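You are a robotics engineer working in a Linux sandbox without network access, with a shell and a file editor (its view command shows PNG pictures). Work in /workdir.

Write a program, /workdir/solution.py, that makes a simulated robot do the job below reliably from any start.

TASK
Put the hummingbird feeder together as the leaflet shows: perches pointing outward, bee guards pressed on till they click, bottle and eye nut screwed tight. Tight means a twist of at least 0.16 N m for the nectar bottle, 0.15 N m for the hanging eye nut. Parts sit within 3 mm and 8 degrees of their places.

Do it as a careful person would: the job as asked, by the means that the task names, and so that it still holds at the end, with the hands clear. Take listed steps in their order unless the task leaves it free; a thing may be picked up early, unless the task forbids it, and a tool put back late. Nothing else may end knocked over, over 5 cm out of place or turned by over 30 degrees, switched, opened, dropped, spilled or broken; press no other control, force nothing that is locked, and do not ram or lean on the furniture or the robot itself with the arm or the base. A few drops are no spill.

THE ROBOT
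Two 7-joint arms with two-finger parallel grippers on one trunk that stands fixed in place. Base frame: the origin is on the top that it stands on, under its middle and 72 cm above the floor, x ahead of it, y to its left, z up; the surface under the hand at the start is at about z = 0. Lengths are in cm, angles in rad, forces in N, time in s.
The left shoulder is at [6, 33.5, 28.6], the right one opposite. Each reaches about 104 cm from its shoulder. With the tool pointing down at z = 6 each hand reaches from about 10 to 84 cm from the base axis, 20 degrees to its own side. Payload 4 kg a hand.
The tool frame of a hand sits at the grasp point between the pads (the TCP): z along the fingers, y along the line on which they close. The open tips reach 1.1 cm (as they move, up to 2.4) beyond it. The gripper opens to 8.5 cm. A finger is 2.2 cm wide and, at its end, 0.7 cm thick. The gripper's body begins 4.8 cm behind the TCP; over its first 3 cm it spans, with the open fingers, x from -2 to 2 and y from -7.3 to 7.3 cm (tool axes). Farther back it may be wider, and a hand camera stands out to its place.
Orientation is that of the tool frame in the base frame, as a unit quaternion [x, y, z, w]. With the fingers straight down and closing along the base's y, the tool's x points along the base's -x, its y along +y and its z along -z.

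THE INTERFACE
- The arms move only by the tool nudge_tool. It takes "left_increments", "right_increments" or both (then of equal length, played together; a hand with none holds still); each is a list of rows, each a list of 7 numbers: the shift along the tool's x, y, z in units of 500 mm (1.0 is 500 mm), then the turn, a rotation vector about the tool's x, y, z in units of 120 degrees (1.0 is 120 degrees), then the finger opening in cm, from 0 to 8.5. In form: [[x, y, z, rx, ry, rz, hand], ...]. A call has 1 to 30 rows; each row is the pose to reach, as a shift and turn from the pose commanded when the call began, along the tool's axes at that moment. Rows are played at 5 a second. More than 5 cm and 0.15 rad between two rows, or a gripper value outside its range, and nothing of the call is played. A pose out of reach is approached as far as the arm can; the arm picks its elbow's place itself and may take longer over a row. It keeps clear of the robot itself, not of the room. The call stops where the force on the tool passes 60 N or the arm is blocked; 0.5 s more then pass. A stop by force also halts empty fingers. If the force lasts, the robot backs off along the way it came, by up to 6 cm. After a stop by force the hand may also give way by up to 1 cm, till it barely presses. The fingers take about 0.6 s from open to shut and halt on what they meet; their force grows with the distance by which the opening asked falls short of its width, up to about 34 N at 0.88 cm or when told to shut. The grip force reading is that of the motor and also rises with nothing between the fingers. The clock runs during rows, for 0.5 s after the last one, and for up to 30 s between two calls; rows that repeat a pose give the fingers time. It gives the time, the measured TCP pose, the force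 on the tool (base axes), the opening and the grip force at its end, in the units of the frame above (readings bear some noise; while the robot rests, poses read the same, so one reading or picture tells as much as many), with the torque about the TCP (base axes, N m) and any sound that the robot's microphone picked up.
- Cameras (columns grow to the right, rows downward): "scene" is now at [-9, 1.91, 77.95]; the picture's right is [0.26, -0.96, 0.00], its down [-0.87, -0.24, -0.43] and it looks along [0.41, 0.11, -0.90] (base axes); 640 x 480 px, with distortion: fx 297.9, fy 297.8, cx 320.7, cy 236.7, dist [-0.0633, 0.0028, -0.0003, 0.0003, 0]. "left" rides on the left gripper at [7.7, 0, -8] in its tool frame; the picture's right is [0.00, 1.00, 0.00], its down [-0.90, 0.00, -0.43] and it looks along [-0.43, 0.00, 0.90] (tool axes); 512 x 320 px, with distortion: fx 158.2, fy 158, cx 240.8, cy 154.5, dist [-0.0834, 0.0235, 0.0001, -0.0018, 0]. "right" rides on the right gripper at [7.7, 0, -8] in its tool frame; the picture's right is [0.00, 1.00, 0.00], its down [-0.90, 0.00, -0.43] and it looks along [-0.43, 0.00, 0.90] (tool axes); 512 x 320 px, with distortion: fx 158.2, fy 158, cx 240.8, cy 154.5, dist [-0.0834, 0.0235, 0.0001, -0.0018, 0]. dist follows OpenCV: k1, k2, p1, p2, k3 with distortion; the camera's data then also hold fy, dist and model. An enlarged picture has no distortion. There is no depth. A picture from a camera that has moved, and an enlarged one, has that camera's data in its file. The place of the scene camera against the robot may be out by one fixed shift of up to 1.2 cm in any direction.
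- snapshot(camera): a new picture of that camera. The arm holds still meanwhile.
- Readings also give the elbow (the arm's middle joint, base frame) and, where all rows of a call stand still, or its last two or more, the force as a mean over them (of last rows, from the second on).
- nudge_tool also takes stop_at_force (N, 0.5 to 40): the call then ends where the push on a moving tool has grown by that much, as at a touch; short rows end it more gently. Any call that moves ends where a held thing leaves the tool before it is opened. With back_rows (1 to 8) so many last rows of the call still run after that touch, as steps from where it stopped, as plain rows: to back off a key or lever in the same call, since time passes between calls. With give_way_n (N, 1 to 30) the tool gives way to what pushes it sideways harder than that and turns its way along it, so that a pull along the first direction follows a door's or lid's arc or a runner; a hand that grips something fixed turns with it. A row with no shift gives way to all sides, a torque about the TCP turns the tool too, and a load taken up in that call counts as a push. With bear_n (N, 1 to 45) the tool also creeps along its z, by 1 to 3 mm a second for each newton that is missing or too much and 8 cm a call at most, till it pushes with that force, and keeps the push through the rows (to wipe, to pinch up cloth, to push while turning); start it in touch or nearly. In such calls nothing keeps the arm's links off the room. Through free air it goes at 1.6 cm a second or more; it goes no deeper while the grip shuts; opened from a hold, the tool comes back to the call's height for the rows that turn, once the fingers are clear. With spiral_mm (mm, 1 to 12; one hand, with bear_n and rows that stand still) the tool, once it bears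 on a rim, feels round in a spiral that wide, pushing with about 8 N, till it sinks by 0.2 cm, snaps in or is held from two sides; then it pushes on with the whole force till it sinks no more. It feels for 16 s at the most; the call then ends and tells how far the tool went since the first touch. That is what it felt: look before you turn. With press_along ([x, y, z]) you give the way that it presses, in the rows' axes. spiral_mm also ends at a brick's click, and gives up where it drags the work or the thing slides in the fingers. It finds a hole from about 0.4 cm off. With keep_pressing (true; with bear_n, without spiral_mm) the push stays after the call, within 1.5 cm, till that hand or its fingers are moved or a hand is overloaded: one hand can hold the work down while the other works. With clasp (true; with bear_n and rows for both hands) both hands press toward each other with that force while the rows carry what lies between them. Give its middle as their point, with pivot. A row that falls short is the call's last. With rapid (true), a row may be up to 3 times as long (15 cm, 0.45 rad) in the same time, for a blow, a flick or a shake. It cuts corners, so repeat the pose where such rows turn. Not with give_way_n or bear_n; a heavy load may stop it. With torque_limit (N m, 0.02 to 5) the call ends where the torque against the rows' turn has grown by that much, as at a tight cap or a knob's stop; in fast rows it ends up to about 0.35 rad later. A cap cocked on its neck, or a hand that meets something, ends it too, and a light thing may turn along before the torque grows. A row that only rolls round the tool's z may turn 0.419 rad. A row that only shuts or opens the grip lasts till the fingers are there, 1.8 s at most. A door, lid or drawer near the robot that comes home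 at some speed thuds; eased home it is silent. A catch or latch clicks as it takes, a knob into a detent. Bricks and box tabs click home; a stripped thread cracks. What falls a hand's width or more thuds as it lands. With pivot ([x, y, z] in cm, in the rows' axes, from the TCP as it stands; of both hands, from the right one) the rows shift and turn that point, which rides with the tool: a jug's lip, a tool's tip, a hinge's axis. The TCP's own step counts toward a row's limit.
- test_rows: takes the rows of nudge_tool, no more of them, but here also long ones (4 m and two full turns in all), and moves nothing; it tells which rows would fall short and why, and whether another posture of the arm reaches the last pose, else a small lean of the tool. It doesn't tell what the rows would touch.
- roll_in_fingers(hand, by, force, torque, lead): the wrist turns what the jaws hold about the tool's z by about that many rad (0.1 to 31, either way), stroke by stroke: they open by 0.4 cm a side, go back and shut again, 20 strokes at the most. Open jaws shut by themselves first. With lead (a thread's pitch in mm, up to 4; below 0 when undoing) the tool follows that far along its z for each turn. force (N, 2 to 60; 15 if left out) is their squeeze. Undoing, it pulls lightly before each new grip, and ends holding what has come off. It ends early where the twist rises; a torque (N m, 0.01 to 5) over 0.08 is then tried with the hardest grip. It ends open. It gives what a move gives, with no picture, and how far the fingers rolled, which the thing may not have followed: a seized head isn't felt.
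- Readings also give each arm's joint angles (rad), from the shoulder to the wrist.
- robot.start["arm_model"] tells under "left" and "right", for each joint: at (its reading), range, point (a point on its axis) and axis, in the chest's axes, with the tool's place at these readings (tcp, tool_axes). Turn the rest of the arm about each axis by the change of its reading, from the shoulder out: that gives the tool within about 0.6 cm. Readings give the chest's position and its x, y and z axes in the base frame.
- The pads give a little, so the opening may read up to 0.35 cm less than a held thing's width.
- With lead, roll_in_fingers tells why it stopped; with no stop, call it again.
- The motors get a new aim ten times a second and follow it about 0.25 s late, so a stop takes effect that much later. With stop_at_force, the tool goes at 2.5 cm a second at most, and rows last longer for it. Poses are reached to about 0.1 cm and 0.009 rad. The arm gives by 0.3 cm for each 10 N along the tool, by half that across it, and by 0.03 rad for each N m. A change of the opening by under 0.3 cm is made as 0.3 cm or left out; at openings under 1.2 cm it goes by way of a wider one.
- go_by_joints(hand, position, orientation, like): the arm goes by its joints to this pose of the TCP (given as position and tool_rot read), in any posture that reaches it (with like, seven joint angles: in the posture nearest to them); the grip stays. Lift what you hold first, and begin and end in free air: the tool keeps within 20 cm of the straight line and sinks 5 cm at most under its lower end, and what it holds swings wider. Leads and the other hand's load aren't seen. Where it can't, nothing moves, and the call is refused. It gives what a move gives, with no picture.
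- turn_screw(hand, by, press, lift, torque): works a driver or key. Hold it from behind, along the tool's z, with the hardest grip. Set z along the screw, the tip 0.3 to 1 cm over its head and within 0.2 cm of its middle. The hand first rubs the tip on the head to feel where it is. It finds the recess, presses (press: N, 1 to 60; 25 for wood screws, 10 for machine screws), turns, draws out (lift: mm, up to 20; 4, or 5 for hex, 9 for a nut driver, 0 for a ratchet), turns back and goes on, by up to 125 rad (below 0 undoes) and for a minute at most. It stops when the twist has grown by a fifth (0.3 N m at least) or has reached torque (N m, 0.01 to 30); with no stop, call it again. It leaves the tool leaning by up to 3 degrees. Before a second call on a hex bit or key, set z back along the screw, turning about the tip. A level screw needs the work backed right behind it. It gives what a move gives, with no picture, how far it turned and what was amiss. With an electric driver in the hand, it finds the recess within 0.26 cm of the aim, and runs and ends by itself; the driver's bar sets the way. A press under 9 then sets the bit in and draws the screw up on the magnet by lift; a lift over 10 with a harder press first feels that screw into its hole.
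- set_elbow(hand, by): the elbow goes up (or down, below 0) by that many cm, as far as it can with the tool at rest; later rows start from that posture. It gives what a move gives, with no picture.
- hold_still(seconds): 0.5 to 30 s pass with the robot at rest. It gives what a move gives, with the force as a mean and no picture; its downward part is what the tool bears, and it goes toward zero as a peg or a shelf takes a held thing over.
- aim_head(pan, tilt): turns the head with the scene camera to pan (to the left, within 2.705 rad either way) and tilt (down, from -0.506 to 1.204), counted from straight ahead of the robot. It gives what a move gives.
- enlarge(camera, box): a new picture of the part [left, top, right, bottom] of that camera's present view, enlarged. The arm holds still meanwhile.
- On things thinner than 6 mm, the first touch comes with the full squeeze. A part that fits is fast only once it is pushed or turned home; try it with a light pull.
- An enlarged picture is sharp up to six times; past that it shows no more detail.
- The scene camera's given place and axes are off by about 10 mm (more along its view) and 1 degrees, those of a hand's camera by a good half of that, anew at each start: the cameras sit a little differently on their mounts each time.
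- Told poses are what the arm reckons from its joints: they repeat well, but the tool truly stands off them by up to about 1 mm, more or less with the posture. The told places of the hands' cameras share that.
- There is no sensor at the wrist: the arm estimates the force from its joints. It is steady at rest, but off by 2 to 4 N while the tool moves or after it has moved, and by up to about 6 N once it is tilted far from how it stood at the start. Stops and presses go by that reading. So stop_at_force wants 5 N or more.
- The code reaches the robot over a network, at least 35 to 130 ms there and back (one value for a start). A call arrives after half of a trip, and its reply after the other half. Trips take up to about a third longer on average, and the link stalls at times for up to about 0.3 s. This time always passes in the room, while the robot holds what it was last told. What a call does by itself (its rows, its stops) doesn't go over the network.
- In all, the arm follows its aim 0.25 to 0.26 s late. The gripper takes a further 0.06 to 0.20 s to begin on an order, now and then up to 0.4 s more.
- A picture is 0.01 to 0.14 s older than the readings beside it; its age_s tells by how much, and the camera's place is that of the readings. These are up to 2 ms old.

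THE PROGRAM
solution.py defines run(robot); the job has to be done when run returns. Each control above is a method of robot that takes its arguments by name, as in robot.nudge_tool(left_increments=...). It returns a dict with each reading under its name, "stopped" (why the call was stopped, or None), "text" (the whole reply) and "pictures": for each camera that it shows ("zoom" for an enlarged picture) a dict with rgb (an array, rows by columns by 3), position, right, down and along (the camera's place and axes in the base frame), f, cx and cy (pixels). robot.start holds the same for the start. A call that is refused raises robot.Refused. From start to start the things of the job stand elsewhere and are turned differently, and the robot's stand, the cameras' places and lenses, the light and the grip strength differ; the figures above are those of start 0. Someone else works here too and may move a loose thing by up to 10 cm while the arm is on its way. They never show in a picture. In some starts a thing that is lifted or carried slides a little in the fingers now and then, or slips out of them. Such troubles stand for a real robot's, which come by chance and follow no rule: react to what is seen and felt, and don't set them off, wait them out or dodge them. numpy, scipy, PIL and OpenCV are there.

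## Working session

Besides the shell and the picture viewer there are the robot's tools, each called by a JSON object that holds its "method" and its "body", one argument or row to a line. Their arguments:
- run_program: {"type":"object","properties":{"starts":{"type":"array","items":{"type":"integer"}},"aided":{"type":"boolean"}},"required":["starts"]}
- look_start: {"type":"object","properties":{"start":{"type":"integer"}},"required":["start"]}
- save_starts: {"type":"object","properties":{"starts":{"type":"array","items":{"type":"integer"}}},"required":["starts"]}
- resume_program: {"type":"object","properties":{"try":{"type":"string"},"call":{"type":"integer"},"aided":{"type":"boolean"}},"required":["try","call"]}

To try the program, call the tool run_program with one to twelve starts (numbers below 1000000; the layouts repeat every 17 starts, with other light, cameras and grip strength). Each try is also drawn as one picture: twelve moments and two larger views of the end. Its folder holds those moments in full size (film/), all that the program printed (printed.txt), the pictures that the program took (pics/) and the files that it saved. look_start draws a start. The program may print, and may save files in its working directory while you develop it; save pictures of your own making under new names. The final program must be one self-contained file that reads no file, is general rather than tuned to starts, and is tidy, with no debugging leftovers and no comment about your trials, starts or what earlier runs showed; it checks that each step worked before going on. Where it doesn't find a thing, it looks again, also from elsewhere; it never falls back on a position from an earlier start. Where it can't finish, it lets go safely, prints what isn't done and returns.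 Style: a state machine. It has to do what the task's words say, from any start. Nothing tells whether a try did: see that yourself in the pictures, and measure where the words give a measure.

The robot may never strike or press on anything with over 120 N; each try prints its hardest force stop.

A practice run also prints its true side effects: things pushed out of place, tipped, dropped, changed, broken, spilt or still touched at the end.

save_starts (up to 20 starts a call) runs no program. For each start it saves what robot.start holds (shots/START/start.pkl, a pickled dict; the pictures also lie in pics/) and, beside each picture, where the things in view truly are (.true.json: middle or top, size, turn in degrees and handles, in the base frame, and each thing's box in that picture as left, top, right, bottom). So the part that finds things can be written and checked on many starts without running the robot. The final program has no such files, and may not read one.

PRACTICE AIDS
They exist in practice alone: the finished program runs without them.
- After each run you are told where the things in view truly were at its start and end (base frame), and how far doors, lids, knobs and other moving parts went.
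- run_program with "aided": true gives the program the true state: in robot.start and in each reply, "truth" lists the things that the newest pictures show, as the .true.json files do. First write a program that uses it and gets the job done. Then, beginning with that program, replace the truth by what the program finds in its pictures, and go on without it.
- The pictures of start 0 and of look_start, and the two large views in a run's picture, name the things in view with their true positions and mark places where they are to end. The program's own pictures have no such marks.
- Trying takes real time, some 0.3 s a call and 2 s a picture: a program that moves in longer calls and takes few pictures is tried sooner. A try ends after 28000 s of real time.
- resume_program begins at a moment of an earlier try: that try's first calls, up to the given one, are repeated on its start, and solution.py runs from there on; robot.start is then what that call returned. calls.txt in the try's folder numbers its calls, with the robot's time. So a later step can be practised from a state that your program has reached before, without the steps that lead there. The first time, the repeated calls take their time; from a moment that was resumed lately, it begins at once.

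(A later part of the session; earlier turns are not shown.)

```bash
cd /workdir && cat src/c_parts.py src/d_kin.py
```

```text
# ---------------------------------------------------------------- the things on the table

USUAL, RESTING, LEANING = range(3)


class Grip:
    """A way to pinch a part: the closing axis, the places that the pads should cover, and the width.

    Only an exact grip is good enough for putting the part on the feeder.
    """

    def __init__(self, axis, places, width, exact=True):
        self.axis, self.places, self.width, self.exact = unit(axis), np.array(places, float), width, exact


def round_grips(width, heights, count=12, spread=0.0, off_centre=0.0):
    """Grips across the z axis, from evenly spaced sides."""
    return [Grip(turn(Z * a)[:3, 0], carry(turn(Z * a), [(off_centre * (-1) ** k, y, z) for z in heights
                                                       for y in {-spread, 0.0, spread}]), width)
            for k, a in enumerate(np.arange(count) * 2 * PI / count)]


class Kind:
    """A sort of thing. Its z axis points up when it is assembled.

    period: the turn about z that leaves it looking the same, 0 if any does.
    rests: the (tilt, spin) angles in degrees at which it lies on a table, the handiest first.
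    leans: other tilts at which it may be found.
    drops: how far it may be tipped from its handiest rest and still fall back when it is let go.
    """

    def __init__(self, name, meshes, colour=None, count=1, period=2 * PI, rests=((0, 0),), leans=(),
                 drops=(), grips=(), inner=1.0, spacing=0.25):
        self.name, self.colour, self.count, self.period = name, colour, count, period
        self.grips, self.inner = list(grips), inner
        self.solid = Solid(*meshes, spacing=spacing)
        self.tree = cKDTree(self.solid.cloud)
        self.spacing, self.paints = spacing, [(colour, self.solid)]
        self.girth = norm(self.solid.points[:, :2]).max()
        self.balls = np.pad(thinned(self.solid.cloud, self.solid.radius / 3.5), ((0, 0), (0, 1)), constant_values=0.1)
        self.twins = [turn(Z * a) for a in np.arange(0, 2 * PI - 0.01, period or PI / 6)]
        self.rests = [turn(Y * tilt * DEG) @ turn(Z * spin * DEG) for tilt, spin in rests]
        self.drops = [[turn(turn(Z * a)[:3, 1] * tip * DEG) @ self.rests[0] for a in np.arange(16 if tip else 1) * PI / 8]
                      for tip in drops]
        spins = np.arange(0, period, PI / 6) if period > PI / 2 else [0.0]
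        tipped = [turn(Y * tilt * DEG) @ turn(Z * spin) for tilt in leans for spin in spins]
        self.attitudes, self.ranks = [], []
        for k, lie in enumerate(self.rests + tipped):
            span = max(period, 0.1) if abs(lie[2, 2]) > 0.999 else 2 * PI
            yaws = np.arange(0, span - 0.01, np.clip(0.8 / self.solid.radius, 4 * DEG, 15 * DEG))
            self.attitudes += [self.lowered(turn(Z * yaw) @ lie) for yaw in yaws]
            self.ranks += [USUAL if k == 0 else RESTING if k < len(rests) else LEANING] * len(yaws)
        self.attitudes = np.array(self.attitudes)

    def lowered(self, pose, level=0.0):
        """The pose, moved up or down until the lowest point is at a level."""
        return shift(0, 0, level - carry(pose, self.solid.points)[:, 2].min()) @ pose

    def twin_near(self, pose, other):
        """Of the poses that look like the given one, the nearest to another."""
        rot = pose[:3, :3].T @ other[:3, :3]
        spin = np.arctan2(rot[1, 0] - rot[0, 1], rot[0, 0] + rot[1, 1])
        return pose @ turn(Z * (spin - wrap(spin, self.period) if self.period else spin))

    def at_rest(self, pose):
        """The nearest pose in which it would lie on the table, and how far it has to tip for that."""
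        up = pose[2, :3]
        ups = [(rest @ twin)[2, :3] for rest in self.rests for twin in self.twins]
        if self.period < PI / 2:
            ups = [np.r_[unit(up[:2] + 1e-9) * norm(other[:2]), other[2]] for other in ups]
        nearest = min(ups, key=lambda other: angle(up, other))
        tip = rotvec(swing(pose[:3, :3] @ nearest, Z)[:3, :3])
        return self.lowered(turn_about(tip, carry(pose, self.solid.middle)) @ pose), norm(tip)


def pipe(inner, outer, bottom, top, sides=24):
    return lathe([(inner, bottom), (outer, bottom), (outer, top), (inner, top), (inner, bottom)], sides)


def disc(radius, bottom, top, sides=24):
    return lathe([(0, bottom), (radius, bottom), (radius, top), (0, top)], sides)


def basin_meshes():
    dish = lathe([(0, 0), (7.02, 0), (7.02, 2.0), (6.62, 2.0), (6.62, 0.3), (1.6, 0.3), (1.6, 3.4),
                  (1.32, 3.4), (1.32, 1.0), (0, 1.0)], 48)
    tube = lathe([(0, 0.25), (0.37, 0.25), (0.37, 3.9), (0.3, 4.08), (0.17, 4.08), (0.17, 4.05), (0, 4.05)], 16)
    socket = lathe([(0, 0), (0.72, 0), (0.72, 1.8), (0.44, 1.8), (0.325, 1.65), (0.325, 0.4), (0, 0.4)],
                   4, np.sqrt(2))
    return [dish] + repeated(5, placed(shift(TUBE_CIRCLE, 0, 0), tube),
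                             placed(shift(SOCKET_CIRCLE, 0, 0) @ turn(Z * PI / 4), socket))


def cover_meshes():
    plate = lathe([(1.9, 0), (7.2, 0), (7.2, 0.35), (2.3, 0.35), (2.3, 1.4), (1.9, 1.4), (1.9, 0)], 48)
    return [plate] + repeated(5, placed(shift(TUBE_CIRCLE, 0, 0), disc(0.485, 0.34, 0.355, 16)))


def flower_meshes():
    phi = np.arange(40) * PI / 20
    aside = wrap(phi, 2 * PI / 5) / (PI / 5)
    edge = 1.905 - 0.2 * aside ** 2 - 0.05 * aside ** 4
    rings = [(0.7, 0.2), (edge, 0.37), (edge, 0.89), (0.7, 0.75), (0.7, 0.2)]
    petals = skin([np.column_stack([r * np.cos(phi), r * np.sin(phi), z + 0 * phi]) for r, z in rings])
    return [petals, lathe([(0.45, 0), (0.91, 0), (0.91, 0.9), (0.575, 0.9), (0.45, 0.77), (0.45, 0)])]


def guard_meshes():
    arc, around = np.linspace(0, PI, 9)[:, None], np.arange(10) * PI / 5
    out = 0.083 * np.cos(around)
    rib = skin(np.stack([(0.767 + out) * np.cos(arc), 0.083 * np.sin(around) + 0 * arc,
                         0.7 + (0.865 + out) * np.sin(arc)], -1))
    return [pipe(0.79, 0.856, 0, 0.7)] + [placed(turn(Z * k * PI / 4), rib) for k in range(4)]


def perch_meshes():
    return [block((-0.635, 0.635), (-0.635, 0.635), (0, 1.29), 0.08),
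            block((-0.29, 0.29), (-0.29, 0.29), (-1.2, 0.1), 0.05),
            block((0, 3.4), (-0.24, 0.24), (0.36, 0.84), 0.07), rod((3.4, -1.5, 0.6), (3.4, 1.5, 0.6), 0.3)]


def perch_grips():
    face = [(x, 0, z) for x in (-0.35, 0.35) for z in (0.4, 0.9)]
    shaft = [(x, 0, 0.6) for x in (1.2, 1.85, 2.5)]
    ends = [(1.53, y, 0.6) for y in (-0.4, 0, 0.4)]
    return ([Grip(axis, face, 1.3) for axis in (Y, -Y)]
            + [Grip(axis, shaft, 0.5, exact=False) for axis in (Y, -Y, Z, -Z)]
            + [Grip(axis, ends, 4.35, exact=False) for axis in (X, -X)])


def nut_meshes():
    return [lathe([(0, 0.9), (0.51, 0.9), (0.51, 0), (1.18, 0), (1.18, 1.11), (0, 1.11)]),
            placed(shift(0, 0, 2.6) @ turn(Y * PI / 2), hoop(1.2, 0.233))]


def nut_grips():
    eye = [(0, y, z) for y in (-0.8, 0.8) for z in (1.8, 2.6, 3.4)]
    return ([Grip(axis, eye, 0.47) for axis in (X, -X)]
            + [Grip(axis, [(0, 0, z) for z in (0.3, 0.55, 0.8)], 2.37, exact=False) for axis in (X, -X, Y, -Y)]
            + [Grip(axis, [(0, 0, z) for z in (2.3, 2.6, 2.9)], 2.87, exact=False) for axis in (Y, -Y)])


def bottle_meshes():
    body = lathe([(0, 0), (1.15, 0), (1.15, 1.39), (2.12, 1.39), (2.12, 1.79), (1.35, 1.79), (2.5, 3.57),
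                  (2.745, 4.05), (2.745, 12.2), (2.65, 12.5), (2.33, 12.71), (2.33, 13.29), (0, 13.29)], 32)
    return [body] + [pipe(2.7, 2.76, 5.83 + 1.53 * k, 5.95 + 1.53 * k, 32) for k in range(4)]


def rack_meshes():
    posts = [block((-0.88, 0.88), (0.82, 2.58), (0.5, 2.6)), block((-0.8, 0.8), (-0.75, -0.25), (0.5, 2.95))]
    return [block((-15.45, 15.45), (-2.93, 2.93), (0, 1.1))] + [
        placed(shift(6.6 * k, 0, 0), post) for k in range(-2, 3) for post in posts]


TUBE_CIRCLE, SOCKET_CIRCLE, FIFTH = 4.7, 8.15, 2 * PI / 5
STUD = disc(0.365, 13.25, 16.42, 16)
TUMBLED = np.arange(20, 180, 20)

BASIN = Kind("basin", basin_meshes(), "white", period=FIFTH)
COVER = Kind("cover", cover_meshes(), "red", period=FIFTH, leans=(10, 20), grips=round_grips(4.6, (0.8, 1.2), 20))
COVER.paints.append(("white", Solid(disc(1.9, 0, 1.4))))
FLOWER = Kind("flower", flower_meshes(), "white", 5, FIFTH, ((0, 0), (180, 0)), TUMBLED, (0, 30, 50, 62),
              round_grips(3.6, (0.65,), 10, 0.7, 0.09), spacing=0.15)
GUARD = Kind("bee guard", guard_meshes(), "gold", 5, PI / 4, ((0, 0), (90, 0), (117, 0)), (20, 40, 60, 140, 160, 180),
             (0, 12, 24), round_grips(1.7, (0.3, 0.5, 0.7), 16), inner=0.5, spacing=0.1)
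PERCH = Kind("perch", perch_meshes(), "green", 5, rests=((23.5, 0), (174, 0), (88, 108), (88, -108)), leans=TUMBLED,
             drops=(0, 15, 28, 45), grips=perch_grips(), inner=0.3, spacing=0.15)
BOTTLE = Kind("bottle", bottle_meshes() + [STUD], "red", period=0, rests=((90, 0), (0, 0)), leans=(70, 80, 100, 110),
              grips=round_grips(5.55, (10.2, 10.8, 11.4)) + round_grips(5.55, (7.4, 8.0, 8.6)), spacing=0.35)
BOTTLE.paints += [("gold", Solid(STUD)), ("white", BOTTLE.solid)]
MOAT = Kind("ant moat", [lathe([(0.45, 0), (2.25, 0), (2.66, 2.15), (2.38, 2.15), (2.0, 0.3), (0.9, 0.3), (0.9, 2.0),
                                (0.57, 2.0), (0.45, 1.85), (0.45, 0)], 32)],
            "green", period=0, rests=((0, 0), (180, 0)), leans=TUMBLED, drops=(0, 25, 45, 57),
            grips=round_grips(5.3, (1.5, 1.8, 2.1)))
MOAT.paints.append(("white", MOAT.solid))
NUT = Kind("eye nut", nut_meshes(), "gold", period=PI, rests=((0, 0), (109, 0)), leans=TUMBLED, drops=(0, 12, 24),
           grips=nut_grips(), spacing=0.15)
RACK = Kind("rack", rack_meshes(), "wood", inner=0.5, spacing=0.35)
STAND = Kind("stand", [block((-3.55, 3.55), (-3.55, 3.55), (0, 1.1)), pipe(1.3, 2.4, 0.5, 2.75)], "wood",
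             period=PI / 2, inner=0.5, spacing=0.3)
SHEET = turn(Y * PI / 6)
LEAFLET = Kind("leaflet", [placed(SHEET, block((0, 0.3), (-21.2, 21.2), (0, 30.3))),
                           block((0, 18.8), (-21.2, 21.2), (0, 0.2))], inner=0.0, spacing=1.0)
LEAFLET.paints = [(colour, LEAFLET.solid) for colour in ("red", "green", "gold", "wood", "white")]
TABLE_SIZE = np.array([123.5, 86.0])
TABLE = Kind("table", [block(*np.outer(TABLE_SIZE, [-0.5, 0.5]), (-0.05, 0))], period=PI, inner=0.0, spacing=10)
PARTS = (COVER, FLOWER, GUARD, PERCH, BOTTLE, MOAT, NUT)
DECKS = {COVER: 0.35, RACK: 1.1, STAND: 1.1}
BY_SIZE = (COVER, BOTTLE, RACK, STAND, MOAT, FLOWER, PERCH, NUT, GUARD)

# ---------------------------------------------------------------- kinematics

class Chain:
    """Forward and inverse kinematics of one arm, for many postures at once."""

    def __init__(self, model, chest):
        self.point = carry(chest, model["point"])
        self.axis = unit(np.array(model["axis"]) @ chest[:3, :3].T)
        axes = Rotation.from_matrix(np.array(model["tool_axes"]).T).as_matrix()
        self.tool = chest @ frame(axes, model["tcp"])
        self.tool, self.point, self.axis = self.forward(-np.array(model["at"]))
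        self.low, self.high = np.array(model["range"]).T
        self.high[3] -= 0.07
        self.shoulder = self.point[1]
        self.upper, self.fore = np.diff(self.point[[1, 3, 5], 2])
        self.hand = self.tool[2, 3] - self.point[5, 2]
        self.sense = np.sign(self.axis.sum(axis=1))

    def forward(self, q):
        """Tool pose, joint points and joint axes."""
        q = np.asarray(q, float)
        rot = np.broadcast_to(np.eye(3), q.shape[:-1] + (3, 3))
        pos = np.zeros(q.shape[:-1] + (3,))
        points, axes = [], []
        for k in range(7):
            skew = cross(np.eye(3), self.axis[k])
            value = q[..., k, None, None]
            points.append(rot @ self.point[k] + pos)
            axes.append(rot @ self.axis[k])
            rot = rot @ (np.eye(3) + np.sin(value) * skew + (1 - np.cos(value)) * (skew @ skew))
            pos = points[-1] - rot @ self.point[k]
        tool = np.zeros(q.shape[:-1] + (4, 4))
        tool[..., :3, :3] = rot @ self.tool[:3, :3]
        tool[..., :3, 3] = rot @ self.tool[:3, 3] + pos
        tool[..., 3, 3] = 1
        return tool, np.stack(points, -2), np.stack(axes, -2)

    def settle(self, q, target, rounds=3):
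        """Least-motion steps toward the target, as the arm takes them; also the miss."""
        for last in [False] * rounds + [True]:
            tool, points, axes = self.forward(q)
            twist = 0.5 * sum(cross(tool[..., :3, k], target[..., :3, k]) for k in range(3))
            error = np.concatenate([(target[..., :3, 3] - tool[..., :3, 3]) / 100, twist], -1)
            if last:
                return q, 100 * norm(error[..., :3]) + 20 * norm(twist)
            jac = np.concatenate([cross(axes, tool[..., None, :3, 3] - points) / 100, axes], -1)
            square = np.swapaxes(jac, -1, -2) @ jac + 1e-5 * np.eye(6)
            q = q + np.clip((jac @ np.linalg.solve(square, error[..., None]))[..., 0], -0.4, 0.4)

    def slack(self, q):
        """How far the nearest joint is from its end."""
        return np.minimum(q - self.low, self.high - q).min(axis=-1)

    def within_reach(self, wrists):
        distance = norm(wrists - self.shoulder)
        return (distance > 25) & (distance < self.upper + self.fore - 0.15)

    def postures(self, targets, swivels=(0.0, 0.45, -0.45, 0.9, -0.9)):
        """Elbow-up postures that reach the targets: the target's index and the joint angles."""
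        targets = np.asarray(targets)
        wrist = (targets[:, :3, 3] - self.hand * targets[:, :3, 2] - self.shoulder)[:, None]
        cosine = (norm(wrist) ** 2 - self.upper ** 2 - self.fore ** 2) / (2 * self.upper * self.fore)
        q = np.zeros((len(targets), len(swivels), 7))
        q[..., 2] = swivels
        q[..., 3] = np.arccos(np.clip(cosine, -1, 0.995))
        out = self.fore * np.sin(q[..., 3])
        ahead, aside = out * np.cos(q[..., 2]), out * np.sin(q[..., 2])
        up = self.upper + self.fore * np.cos(q[..., 3])
        rise = np.clip(wrist[..., 2] / np.hypot(ahead, up), -1, 1)
        q[..., 1] = np.arccos(rise) - np.arctan2(ahead, up)
        reach = ahead * np.cos(q[..., 1]) + up * np.sin(q[..., 1])
        q[..., 0] = wrap(np.arctan2(wrist[..., 1], wrist[..., 0]) - np.arctan2(aside, reach))
        index = np.repeat(np.arange(len(targets)), len(swivels))
        near = cosine[index, 0] < 1.02
        q, index = q.reshape(-1, 7)[near], index[near]
        if not len(q):
            return index, q
        bare = self.forward(q * self.sense)[0][:, :3, :3] @ self.tool[:3, :3].T
        rest = np.swapaxes(bare, 1, 2) @ targets[index, :3, :3] @ self.tool[:3, :3].T
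        q[:, 4] = np.arctan2(rest[:, 1, 2], rest[:, 0, 2])
        q[:, 5] = np.arccos(np.clip(rest[:, 2, 2], -1, 1))
        q[:, 6] = np.arctan2(rest[:, 2, 1], -rest[:, 2, 0])
        flipped = wrap(q * [1, 1, 1, 1, 1, -1, 1] + [0, 0, 0, 0, PI, 0, PI])
        q, index = np.vstack([q, flipped]) * self.sense, np.tile(index, 2)
        natural = (self.slack(q) > -0.05) & (np.abs(q[:, 4]) < 2.3)
        q, index = q[natural], index[natural]
        q, miss = self.settle(q, targets[index], 4)
        good = (miss < 0.05) & (self.slack(q) > 0.04)
        return index[good], q[good]

    def follow(self, q, poses):
        """The postures that the arm passes along a list of poses, and whether it manages."""
        path, good = [], True
        for pose in poses:
            after, miss = self.settle(q, pose)
            good = good & (miss < 0.1) & (self.slack(after) > 0.03)
            good = good & (np.abs(after - q).max(axis=-1) < 0.45)
            q = after
            path.append(q)
        return np.array(path), good



# ---------------------------------------------------------------- the robot's body, as balls (x, y, z, radius)

OPEN = 8.5


def tip_reach(opening):
    """How far the finger tips stand beyond the tool point."""
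    return np.sqrt(5.715 ** 2 - (opening / 2 - 0.55) ** 2) - 3.27


def beads(start, end, radius, count):
    return [(*point, radius) for point in np.linspace(start, end, count)]


def finger_balls(opening):
    """Both fingers' last 4 cm, in the tool frame."""
    y, z = opening / 2, tip_reach(opening)
    one = [ball for back in (0.36, 0.9, 1.45) for ball in beads((-0.77, y + 0.36, z - back), (0.77, y + 0.36, z - back), 0.41, 4)]
    one += [(x, y + 0.65, z - back, 0.72) for x in (-0.55, 0.55) for back in (2.2, 3.0)]
    return np.vstack([one, np.multiply(one, (1, -1, 1, 1))])


@functools.lru_cache(None)
def hand_balls(opening):
    """The hand with its fingers and cameras, in the tool frame."""
    y, z, shut = opening / 2, tip_reach(opening), 1 - opening / OPEN
    knuckle, elbow = np.array([0, y + 2.4, z - 5.2]), np.array([0, 6.2 - 0.7 * shut, -8.7 + 2.3 * shut])
    one = [(x, y + 1.0, z - 4.2, 1.1) for x in (-0.95, 0.95)] + beads(knuckle, elbow, 1.45, 3)
    one += [(x, y / 2 + 1.1, z / 2 - 6.1, 1.4) for x in (-0.95, 0.95)] + [(0, 1.6, -8.9, 3.3)]
    one += [(-4.0, 1.0, -10.8, 2.2), (-4.0, 1.0, -13.8, 2.2), (5.9, 3.2, -15.8, 2.5)]
    middle = [(0, 0, -11.6, 4.6), (0, 0, -15.5, 4.6), (5.9, 0, -15.8, 2.5), (5.3, 0, -10.8, 1.6), (8.4, 0, -9.6, 2.5)]
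    return np.vstack([finger_balls(opening), one, np.multiply(one, (1, -1, 1, 1)), middle])


@functools.lru_cache(None)
def hand_screens(opening):
    """Solids that stand for the hand where its own camera sees it, in the tool frame."""
    y, z = opening / 2, tip_reach(opening)
    sideways = frame(np.column_stack([Y, Z, X]))
    links = [([(y + 0.75, z - 0.9), (y + 0.3, z - 0.9), (y + 0.3, z - 4.6), (y + 1.45, z - 4.6), (y + 1.4, z - 2.0)], 1.15),
             ([(y + 1.4, z - 3.5), (y, z - 3.8), (0.6 * y, -8), (7.4, -8), (y + 3.2, z - 4.7)], 1.2),
             ([(y + 1.4, z - 3.9), (y, z - 3.9), (0.6, -7.8), (2.1, -7.8)], 2.0)]
    meshes = [block((-1.13, 1.13), (y - 0.03, y + 0.75), (z - 3.8, z + 0.03))]
    meshes += [placed(sideways, prism(outline, -half, half)) for outline, half in links]
    meshes += [placed(turn(Z * PI), mesh) for mesh in meshes] + [block((-3.2, 3.2), (-2.5, 2.5), (-8, -6.2))]
    return [Solid(mesh, spacing=20) for mesh in meshes]


def moved_balls(poses, balls):
    centres = carry(poses, balls[:, :3])
    return np.concatenate([centres, np.broadcast_to(balls[:, 3:], (*centres.shape[:-1], 1))], -1)


def link_balls(points):
    """The upper arm, the forearm and the wrist, from the joint points."""
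    shoulder, elbow, wrist, flange = (points[..., k, None, :] for k in (1, 3, 5, 6))
    links = [(shoulder, elbow, np.linspace(0.2, 1, 7), 6.6), (elbow, wrist, np.linspace(0.2, 1, 6), 5.4),
             (wrist, flange, np.array([0.5, 1.0]), 4.6)]
    return np.concatenate([np.concatenate([start + (end - start) * shares[:, None],
                                           np.full((*points.shape[:-2], len(shares), 1), radius)], -1)
                           for start, end, shares, radius in links], -2)


def column_balls(chain):
    """An arm's fixed foot and its shoulder."""
    x, y, z = chain.shoulder
    return np.array(beads((x, y, 0), (x, y, 18), 4.85, 10) + beads((x - 3.5, y, 1), (x - 3.5, y, 7), 3.0, 3)
                    + [(x, y, z - 5, 5.8), (x, y, z + 1, 6.4)])


MAST = np.array([(0, 0, 0.5, 5.3), (0, 0, 3.5, 5.3), (0, 0, 7, 4.8), (-8, 0, 10, 4.0), (-12, 0, 78, 9.0)]
                + beads((-5, 0, 10.5), (4.8, 0, 10.5), 3.4, 5) + beads((0, 0, 12), (-16.5, 0, 76), 2.6, 24))
```

```bash
cd /workdir && cat src/f_finding.py src/b_solids.py
```

```text
# ---------------------------------------------------------------- finding things

GOOD = 0.45


def stitch(tiles, size=(1920, 1440)):
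    """One picture made of enlarged parts of the same view, the middle one in the middle of the list."""
    def lens(picture):
        return np.array([[picture["f"], 0, picture["cx"]], [0, picture["f"], picture["cy"]], [0, 0, 1]])

    whole = dict(tiles[len(tiles) // 2], cx=size[0] / 2, cy=size[1] / 2, rgb=np.zeros((*size[::-1], 3), np.uint8))
    for tile in tiles:
        mapping = lens(whole) @ told_pose(whole)[:3, :3].T @ told_pose(tile)[:3, :3] @ np.linalg.inv(lens(tile))
        part = cv2.warpPerspective(np.ascontiguousarray(tile["rgb"]), mapping, size, borderMode=cv2.BORDER_REPLICATE)
        filled = cv2.warpPerspective(np.ones(tile["rgb"].shape[:2], np.uint8), mapping, size) > 0
        shared = filled & whole["rgb"].any(axis=2)
        gain = np.median((whole["rgb"][shared] + 1.0) / (part[shared] + 1.0)) if shared.sum() > 500 else 1.0
        whole["rgb"][filled] = np.clip(part[filled] * gain, 1, 255)
    return whole


def polygon(corners, step):
    """Points along a closed line, and its directions there."""
    corners = np.asarray(corners, float)
    sides = np.roll(corners, -1, axis=0) - corners
    counts = np.ceil(norm(sides) / step).astype(int)
    points = [corner + np.outer((np.arange(n) + 0.5) / n, side) for corner, side, n in zip(corners, sides, counts)]
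    return np.vstack(points), np.repeat(unit(sides), counts, axis=0)


def circle(radius, height, count=40):
    return [(radius * np.cos(a), radius * np.sin(a), height) for a in np.arange(count) * 2 * PI / count]


def grid(middle, reach, step):
    """Points on the table about a middle."""
    steps = np.arange(-reach, reach + step / 2, step)
    return np.array([(middle[0] + x, middle[1] + y, 0.0) for x in steps for y in steps])


def vote(view, line, spots, yaws, shrink, apart=5.0, count=4):
    """The poses on the table at which a line of edges agrees best with the picture."""
    field = np.pad(view.field(shrink) * np.isinf(view.depth[::shrink, ::shrink, None]), ((1, 1), (1, 1), (0, 0)))
    scores = np.zeros((len(yaws), len(spots)))
    offsets = (spots @ view.pose[:3, :3]).astype(np.float32)
    for row, yaw in zip(scores, yaws):
        points = view.local(carry(turn(Z * yaw), line[0])).astype(np.float32)
        for point, way in zip(points, carry(turn(Z * yaw), line[1]) @ view.pose[:3, :3]):
            local = offsets + point
            cells = np.clip(view.pixels(local) / shrink + 1.5, 0, np.array(field.shape[1::-1]) - 1).astype(int)
            nx, ny = local[:, 1] * way[2] - local[:, 2] * way[1], local[:, 2] * way[0] - local[:, 0] * way[2]
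            fx, fy = field[cells[:, 1], cells[:, 0]].T
            row += (fx * (nx * nx - ny * ny) + fy * 2 * nx * ny) / (nx * nx + ny * ny + 1e-9)
    poses = []
    while len(poses) < count and scores.max() > 0:
        yaw, spot = np.unravel_index(scores.argmax(), scores.shape)
        poses.append(shift(spots[spot]) @ turn(Z * yaws[yaw]))
        scores[:, norm(spots - spots[spot]) < apart] = 0
    return poses


def reaches_for(view, thing, doubt):
    """Search widths in pixels for a fit that starts up to `doubt` cm off."""
    scale = view.scale(thing.middle)
    return np.geomspace(max(doubt * scale, 2.0), max(0.03 * scale, 1.2), 4 if doubt * scale > 4 else 3)


def best_spin(view, thing, others, reach=0.4):
    """Turns a thing about its own z axis, and slides it, to where its edges agree best."""
    start, tried = thing.pose, []
    count = int(np.clip(thing.kind.period * thing.solid.radius / 0.35, 5, 16))
    for spin in wrap(np.arange(count) * thing.kind.period / count, thing.kind.period):
        thing.pose = start @ turn(Z * spin)
        tried.append((slide(view, thing, reach, others), thing.pose))
    thing.pose = max(tried, key=lambda pair: pair[0])[1]


def find_table(view):
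    corners = np.array([(-1, -1, 0), (1, -1, 0), (1, 1, 0), (-1, 1, 0)]) * np.r_[TABLE_SIZE / 2, 0]
    spots = grid((25, 0), 60, 2.5)
    spots = spots[(norm(spots) < 62) & (spots[:, 0] > -10)]
    coarse = view.around(view.on_level(view.size / 2, 0), 999, 3)
    tones = np.dstack(hues(coarse.rgb))

    def tones_at(points):
        return sample(tones, coarse.project(points[coarse.open_to(points)])[None])[0]

    grey = np.median(tones_at(grid((25, 0), 20, 2)), axis=0)
    tables = [Thing(TABLE, pose, 3.0) for pose in vote(view, polygon(corners, 7), spots, np.arange(0, PI, 2 * DEG), 12, count=6)]
    for table in tables:
        fit([table.expect((3, 3, 0.02, 0.001, 0.001, 0.1))], [coarse], (6, 4, 3))
        border = tones_at(np.vstack([carry(table.pose, polygon(corners - inset * np.sign(corners), 2)[0]) for inset in (3, 6)]))
        table.score *= table.seen * np.mean((np.abs(border - grey) < (0.07, 0.07, 0.6)).all(axis=1)) ** 3
    return max(tables, key=lambda table: table.score, default=None)


def on_table(table, points, margin=0.0):
    return (np.abs(carry(inverse(table.pose), points)[..., :2]) < TABLE_SIZE / 2 - margin).all(axis=-1)


def find_leaflet(view, table):
    sheet = carry(SHEET, [(0, -21.2, 0), (0, 21.2, 0), (0, 21.2, 30.3), (0, -21.2, 30.3)])
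    spots = grid(table.middle, 76, 1.5)
    spots = spots[on_table(table, spots, 8)]
    coarse = view.around(table.middle, 999, 4)
    found = []
    for back in heading(table.pose) + np.array([PI / 2, -PI / 2]):
        for pose in vote(view, polygon(sheet, 4), spots, back + np.arange(-45, 46, 3) * DEG, 9, count=3):
            found.append(Thing(LEAFLET, pose, 3.0))
            fit([found[-1].expect((3, 3, 0.02, 0.001, 0.001, 0.2))], [coarse], (6, 4, 2))
    printed = np.maximum(coarse.stain("red"), coarse.stain("green"))
    found = [thing for thing in found if printed[coarse.silhouette(shapes([thing]))].sum() > 100]
    return max(found, key=lambda thing: thing.score * thing.seen, default=None)


def find_basin(view, spots, others=(), riders=()):
    """The basin, standing at one of the spots on the table; riders are (kind, pose in its frame) pairs."""
    rim = polygon(circle(7.2, 2.35) if riders else circle(6.82, 2.0), 2)
    scale = view.scale(spots.mean(axis=0))
    found = []
    for pose in vote(view, rim, spots, [0.0], int(np.clip(0.5 * scale, 2, 14))):
        basin = Thing(BASIN, pose)
        near = view.around(basin.middle, 12, 14)
        best_spin(near, basin, [*others, *(Thing(kind, pose @ seat) for kind, seat in riders if not seat[:2, 3].any())], 0.8)
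        tops = [Thing(kind, basin.pose @ seat) for kind, seat in riders[:1]]
        fit([basin.expect(FLAT)], [near], reaches_for(near, basin, 0.3), others, riders=tops)
        basin.score = np.mean([thing.score * min(2 * thing.seen, 1) for thing in (basin, *tops)])
        found.append(basin)
    return max(found, key=lambda thing: thing.score, default=None)


def sight_basin(view, basin):
    """The bare basin's pose as one view alone shows it, not far from where it was."""
    found, trials = find_basin(view, grid(basin.middle, 6, 0.4)), []
    if not found:
        raise Trouble("the basin is no longer where it was")
    for depth in (0, -1, 1):
        trials.append(Thing(BASIN, shift(depth * unit(found.middle - view.pose[:3, 3])) @ found.pose))
        fit([trials[-1].expect(FREE)], [view], (5, 3, 2, 1.2))
        if trials[-1].score > 0.7:
            break
    return BASIN.twin_near(max(trials, key=lambda trial: trial.score).pose, basin.pose)


def calibrate_eye(eye, views, poses, basin):
    """Fits a camera's correction and the basin's pose to views and what each shows; tells whether they agree."""
    for attempt in range(4):
        basin.pose = align_eye(eye, views, [sight_basin(view, basin) for view in views] if attempt else poses, BASIN.solid)
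        fit([basin.expect(FLAT)], views, (4, 2, 1.2), eyes=[eye])
        if basin.score > 0.68:
            break
    return basin.score > 0.55


def unexplained(view, colour, things):
    """The stain of a colour that none of the things accounts for, and the pixels that tell nothing."""
    rim = 1 + 0.2 * view.scale(view.on_level(view.size / 2, 0))
    painted = [(solid, thing.pose) for thing in things for paint, solid in thing.kind.paints if paint == colour]
    robot = np.isfinite(view.depth) | view.silhouette(view.screens, rim)
    taken = view.silhouette(painted, rim) | (robot & (colour == "white"))
    tall = [thing for thing in things if thing.kind not in (COVER, RACK, STAND, BASIN)]
    return view.stain(colour) * ~taken, taken | robot | view.silhouette(shapes(tall))


def level_at(view, spot, others):
    """The height of the flat top that a view shows where it shows a spot."""
    levels = [(thing, thing.pose[2, 3] + DECKS[thing.kind]) for thing in others if thing.kind in DECKS]
    return max((level for thing, level in levels
                if thing.distance(view.on_level(view.project([spot]), level), 1.0)[0] < 0.3), default=0.0)


def shadows(view, kind, spot, reach, others):
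    """Poses about a spot whose silhouettes cover most of the unexplained stain, the likeliest first."""
    size = kind.solid.radius
    near = view.around(spot, size + reach + 1, min(14 / size, 0.8 / kind.spacing))
    stain, blank = (cv2.resize(np.float32(image), tuple(near.size), interpolation=cv2.INTER_AREA)
                    for image in unexplained(view.around(spot, size + reach + 1, 16), kind.colour, others))
    worth = np.where(blank > 0.5, 1.2 * stain - 0.2, 2 * stain - 1 + 0.4 * (kind is MOAT))
    half, span = int(1.25 * size * near.scale(spot)) + 2, int(reach * near.scale(spot)) + 1
    corner = np.rint(near.project(spot)).astype(int) - half - span
    cells = np.stack(np.meshgrid(*[np.arange(2 * (half + span) + 1)] * 2), -1) + corner
    worth = cv2.remap(worth, np.float32(cells), None, cv2.INTER_NEAREST, borderValue=-0.1)
    windows = np.lib.stride_tricks.sliding_window_view(worth, (2 * half + 1,) * 2).reshape((2 * span + 1) ** 2, -1)
    attitudes = shift(Z * level_at(view, spot, others) * (size < 4)) @ kind.attitudes
    middles, poses = carry(attitudes, [kind.solid.middle])[:, 0], attitudes.copy()
    poses[:, :3, 3] += near.on_level(near.project(spot), middles[:, 2:]) - middles
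    lens = np.column_stack([near.focal * np.eye(3, 2), np.r_[near.centre - near.project(spot) + half + 0.5, 1]])
    cameras = np.float32(lens @ (inverse(near.pose) @ poses)[:, :3])
    cloud = np.float32(np.vstack([kind.solid.cloud.T, np.ones(len(kind.solid.cloud))]))
    stamps = np.zeros((len(poses), (2 * half + 1) ** 2), np.float32)
    for batch in np.array_split(np.arange(len(poses)), len(poses) // 100 + 1):
        rays = cameras[batch] @ cloud
        marks = np.clip(rays[:, :2] / np.maximum(rays[:, 2:], 1), 0, 2 * half).astype(np.int32)
        stamps[batch[:, None], marks[:, 1] * (2 * half + 1) + marks[:, 0]] = 1
    scores = stamps @ windows.T
    moves = np.column_stack(np.divmod(scores.argmax(axis=1), 2 * span + 1)[::-1]) - span
    places, scores = near.on_level(corner + half + span + moves, middles[:, 2:]), scores.max(axis=1)
    likely = scores > np.maximum(0.6 * scores.max(), 0.1 * stamps.sum(axis=1))
    return [(shift(places[k] - middles[k]) @ attitudes[k], kind.ranks[k]) for k in np.argsort(-scores) if likely[k]]


def filled(view, thing, others):
    """How well a thing's silhouette and the stain of its colour agree."""
    near = view.around(thing.middle, thing.solid.radius + 1, 16)
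    stain, blank = unexplained(near, thing.kind.colour, others)
    inside = near.silhouette([(thing.solid, thing.pose)])
    about = cv2.dilate(np.uint8(inside), np.ones((2 * int(0.5 * near.scale(thing.middle)) + 1,) * 2, np.uint8)) > 0
    telling = inside & (~blank | (stain > 0.5))
    return stain[telling].sum() / (max(telling.sum(), 0.6 * inside.sum()) + 0.5 * stain[about & ~inside].sum() + 4)


def rate(view, thing, others):
    """How well a fitted thing explains a view, from 0 to 1."""
    colour = filled(view, thing, others) if view.open_to(thing.middle) else 0.0
    return thing.score * min(1.0, colour / 0.7) * min(1.0, thing.seen / 0.4)


def neighbours(things, point, reach):
    return [thing for thing in things if norm(thing.middle - point) < reach + thing.solid.radius]


def varied(hints, kind, count):
    """The likeliest of the hints that differ from each other, beginning with the ways of lying at rest."""
    long_axis = X if kind.period > PI else Z
    firsts = [hint for rank in (USUAL, RESTING) for hint in [hint for hint in hints if hint[1] == rank][:1]]
    chosen = []
    for pose, rank in firsts + hints[:300]:
        if len(chosen) < count and all(
                angle(pose[2, :3], other[2, :3]) + angle(pose[:3, :3] @ long_axis, other[:3, :3] @ long_axis) > 0.6
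                for other, _ in chosen):
            chosen.append((pose, rank))
    return chosen


def readings(view, kind, spot, reach, others, guesses=(), tries=4):
    """Things of a kind, in different attitudes, that might explain a view about a spot; their scores tell how well."""
    size = kind.solid.radius
    others = neighbours(others, spot, size + reach + 8)
    hints = varied(shadows(view, kind, spot, reach, others), kind, tries)
    view = view.around(spot, size + reach + 1.5, 24 if size < 4 else 12)
    for pose, rank in hints[:1] + [(guess, LEANING) for guess in guesses] + hints[1:]:
        thing = Thing(kind, pose)
        if size < 4 and view.scale(spot) < 14:
            thing.score = filled(view, thing, others) - (0.07, 0.18, 0.24)[rank]
        else:
            if 0 < kind.period < PI / 2:
                best_spin(view, thing, others, 0.3 + 0.04 * size)
            fit([thing.expect(FLAT if rank != LEANING and size > 4 else LOOSE)], [view],
                reaches_for(view, thing, 0.2 + 0.03 * size), others)
            thing = settled(view, thing, others)
            thing.score *= plausibility(thing)
        yield thing


def plausibility(thing):
    """Round parts are seldom found other than in their usual rest."""
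    unusual = thing.kind.period < PI and abs(thing.pose[2, 2] - thing.kind.rests[0][2, 2]) > 0.15
    return 0.92 if unusual else 1.0


def recognise(view, kind, spot, reach, others, guesses=(), tries=4):
    """The thing of a kind that best explains a view about a spot."""
    found = []
    for thing in readings(view, kind, spot, reach, others, guesses, tries):
        found.append(thing)
        if thing.score > 0.65 and kind.period < PI:
            break
    return max(found, key=lambda thing: thing.score, default=None)


def cross_check(own, other, thing, others):
    """Refits a thing that was found in its own view to agree with another; its score tells how well it does."""
    toward = own.pose[:3, 3] - thing.middle
    poses = [shift(toward * lift / toward[2]) @ thing.pose for lift in sorted(np.arange(-1.5, 3.6, 0.3), key=abs)]
    thing.pose = max(poses, key=lambda pose: filled(other, Thing(thing.kind, pose), others))
    views = [view.around(thing.middle, thing.solid.radius + 1, 24) for view in (own, other)]
    fit([thing.expect(LOOSE)], views, (8, 5, 3, 3), others)
    ratings = []
    for view in views:
        alone = Thing(thing.kind, thing.pose)
        fit([alone.expect((0.15, 0.15, 0.05, 0.02, 0.02, 0.03))], [view], (3, 2, 1.2), others)
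        ratings.append(rate(view, alone, others))
    thing.score = np.mean(ratings) * plausibility(thing)
    return thing


def best_of_both(first, second, found, others):
    """The reading of a found thing that best explains two views of it."""
    checked = []
    for own, other, reach in ((first, second, 0.5), (second, first, 2.0)):
        things = list(readings(own, found.kind, found.middle, reach, others, [found.pose] * (own is first), 5))
        checked += [cross_check(own, other, thing, others) for thing in sorted(things, key=lambda thing: -thing.score)[:3]]
    return max(checked, key=lambda thing: thing.score)


def lies_flat(thing):
    """Whether a thing rests on the bare table."""
    pose, tip = thing.kind.at_rest(thing.pose)
    return tip < 0.12 and norm(pose[:3, 3] - thing.pose[:3, 3]) < 0.25


def settled(view, thing, others):
    """The thing with its rating as score, laid flat on the table if that fits about as well."""
    thing.score = 0.9 * rate(view, thing, others)
    pose, tip = thing.kind.at_rest(thing.pose)
    if tip < 0.35:
        flat, eye = Thing(thing.kind, pose), view.pose[:3, 3]
        flat.pose = shift(eye + (thing.middle - eye) * (flat.middle - eye)[2] / (thing.middle - eye)[2] - flat.middle) @ pose
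        give = 0.003 if abs(pose[2, 2]) > 0.99 else 0.04
        fit([flat.expect((1, 1, 0.08, give, give, 1))], [view], reaches_for(view, flat, 0.12)[-2:], others)
        flat.score = rate(view, flat, others)
        if flat.score > thing.score:
            return flat
    return thing


def discover(view, kind, things, table):
    """New things of a kind in a view, and the spots of stain that stay unexplained."""
    middle = view.on_level(view.size / 2, 0)
    small = view.around(middle, 999, 2.5)
    stain = unexplained(view.around(middle, 999, 8), kind.colour, things)[0]
    ground = small.on_level(np.stack(np.meshgrid(*map(np.arange, small.size)), -1), 0.8)
    stain = cv2.resize(stain, tuple(small.size), interpolation=cv2.INTER_AREA) * on_table(table, ground, 1.0)
    size = kind.solid.radius
    found, odd = [], []
    for _ in range(2 * kind.count + 2):
        density = cv2.GaussianBlur(stain, (0, 0), min(0.5 * size, 2.0) * small.scale(middle))
        row, column = np.unravel_index(density.argmax(), density.shape)
        if density[row, column] < (0.09 if kind in (PERCH, NUT) else 0.16):
            break
        spot = ground[row, column]
        thing = recognise(view, kind, spot, 0.8 * size + 0.3, [*things, *found], tries=3)
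        if thing is not None and thing.score > GOOD and not clashes(thing, [*things, *found]):
            found.append(thing)
            stain[small.silhouette(shapes([thing]), 1) | (norm(ground - spot) < 0.4)] = 0
        else:
            odd.append(spot)
            stain[norm(ground - spot) < max(size, 2.0)] = 0
    return found, odd


def clashes(thing, others):
    """Whether much of a thing would lie in the same place as another."""
    return any(np.mean(other.distance(thing.cloud[::7], 0.3) < 0.2) > 0.45 for other in neighbours(others, thing.middle, 0))

# ---------------------------------------------------------------- solids

def skin(rings):
    """The closed mesh over rings of points, each counter-clockwise seen from the next."""
    rings = np.asarray(rings, float)
    count, around = rings.shape[:2]
    here = np.arange(count * around).reshape(count, around)
    beside = np.roll(here, -1, axis=1)
    quads = np.stack([here[:-1], beside[:-1], beside[1:], here[1:]], -1).reshape(-1, 4)
    return rings.reshape(-1, 3), np.vstack([quads[:, :3], quads[:, [0, 2, 3]]])


def lathe(profile, sides=24, scale=1.0):
    """A profile of (radius, height) turned about z, listed up the outside and down the inside."""
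    phi = np.arange(sides) * 2 * PI / sides
    return skin([np.column_stack([r * scale * np.cos(phi), r * scale * np.sin(phi), np.full(sides, z)])
                 for r, z in profile])


def prism(outline, bottom, top, bevel=0.0):
    """A convex counter-clockwise outline drawn up along z."""
    outline = np.asarray(outline, float)
    middle = outline.mean(axis=0)
    inset = outline - bevel * np.sign(outline - middle)
    levels = [(0 * outline + middle, bottom), (inset, bottom), (outline, bottom + bevel),
              (outline, top - bevel), (inset, top), (0 * outline + middle, top)]
    return skin([np.column_stack([ring, np.full(len(ring), z)]) for ring, z in levels])


def block(xs, ys, zs, bevel=0.0):
    (x0, x1), (y0, y1), b = xs, ys, bevel
    return prism([(x0 + b, y0), (x1 - b, y0), (x1, y0 + b), (x1, y1 - b),
                  (x1 - b, y1), (x0 + b, y1), (x0, y1 - b), (x0, y0 + b)], *zs, bevel)


def placed(pose, mesh):
    return carry(pose, mesh[0]), mesh[1]


def rod(start, end, radius, sides=12):
    """A capsule."""
    along = np.subtract(end, start)
    arc = np.linspace(0, PI / 2, 4)
    profile = [(radius * np.sin(a), -radius * np.cos(a)) for a in arc]
    profile += [(radius * np.cos(a), norm(along) + radius * np.sin(a)) for a in arc]
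    return placed(shift(start) @ swing(Z, along), lathe(profile, sides))


def hoop(radius, wire, sides=16):
    arc = np.arange(13) * PI / 6
    return lathe(zip(radius + wire * np.cos(arc), wire * np.sin(arc)), sides)


def repeated(count, *meshes):
    return [placed(turn(Z * 2 * PI * k / count), mesh) for k in range(count) for mesh in meshes]


def thinned(points, spacing):
    cells = np.floor(points / spacing + 0.5).astype(np.int64) @ [1 << 40, 1 << 20, 1]
    return points[np.unique(cells, return_index=True)[1]]


class Solid:
    """A shape made of closed meshes, with the edges that a camera can see of it."""

    def __init__(self, *meshes, spacing=0.3):
        points, faces, count = [], [], 0
        for corners, triangles in meshes:
            _, first, merged = np.unique(corners.round(5) + 0.0, axis=0, return_index=True, return_inverse=True)
            points.append(corners[first])
            faces.append(merged.ravel()[triangles] + count)
            count += len(first)
        self.points, faces = np.vstack(points), np.vstack(faces)
        a, b, c = self.points[faces].transpose(1, 0, 2)
        normals = cross(b - a, c - a)
        real = norm(normals) > 1e-8
        self.faces, self.normals = faces[real], unit(normals[real])
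        ends = np.sort(self.faces[:, [0, 1, 1, 2, 2, 0]].reshape(-1, 2), axis=1)
        order = np.lexsort(ends.T)
        twin = np.flatnonzero((ends[order[1:]] == ends[order[:-1]]).all(axis=1))
        sides = np.column_stack([order[twin], order[twin + 1]]) // 3
        bend = angle(self.normals[sides[:, 0]], self.normals[sides[:, 1]])
        bent = bend > 1e-3
        self.edges, self.sides, self.sharp = ends[order[twin]][bent], sides[bent], bend[bent] > 40 * DEG
        self.low, self.high = self.points.min(axis=0), self.points.max(axis=0)
        self.middle = (self.low + self.high) / 2
        self.radius = norm(self.points - self.middle).max()
        self.cloud = self.surface(spacing)

    def surface(self, spacing):
        """Points spread evenly over the faces."""
        corners = self.points[self.faces]
        steps = np.ceil(2 * norm(corners - np.roll(corners, 1, axis=1)).max(axis=1) / spacing).astype(int)
        cloud = []
        for count in np.unique(steps):
            i, j = np.triu_indices(count + 1)
            cloud.append((np.column_stack([i, j - i, count - j]) / count @ corners[steps == count]).reshape(-1, 3))
        return thinned(np.vstack(cloud), spacing)

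    def facing(self, eye):
        """Which faces are turned toward a point given in the solid's frame."""
        return np.sum((eye - self.points[self.faces[:, 0]]) * self.normals, axis=1) > 0
```

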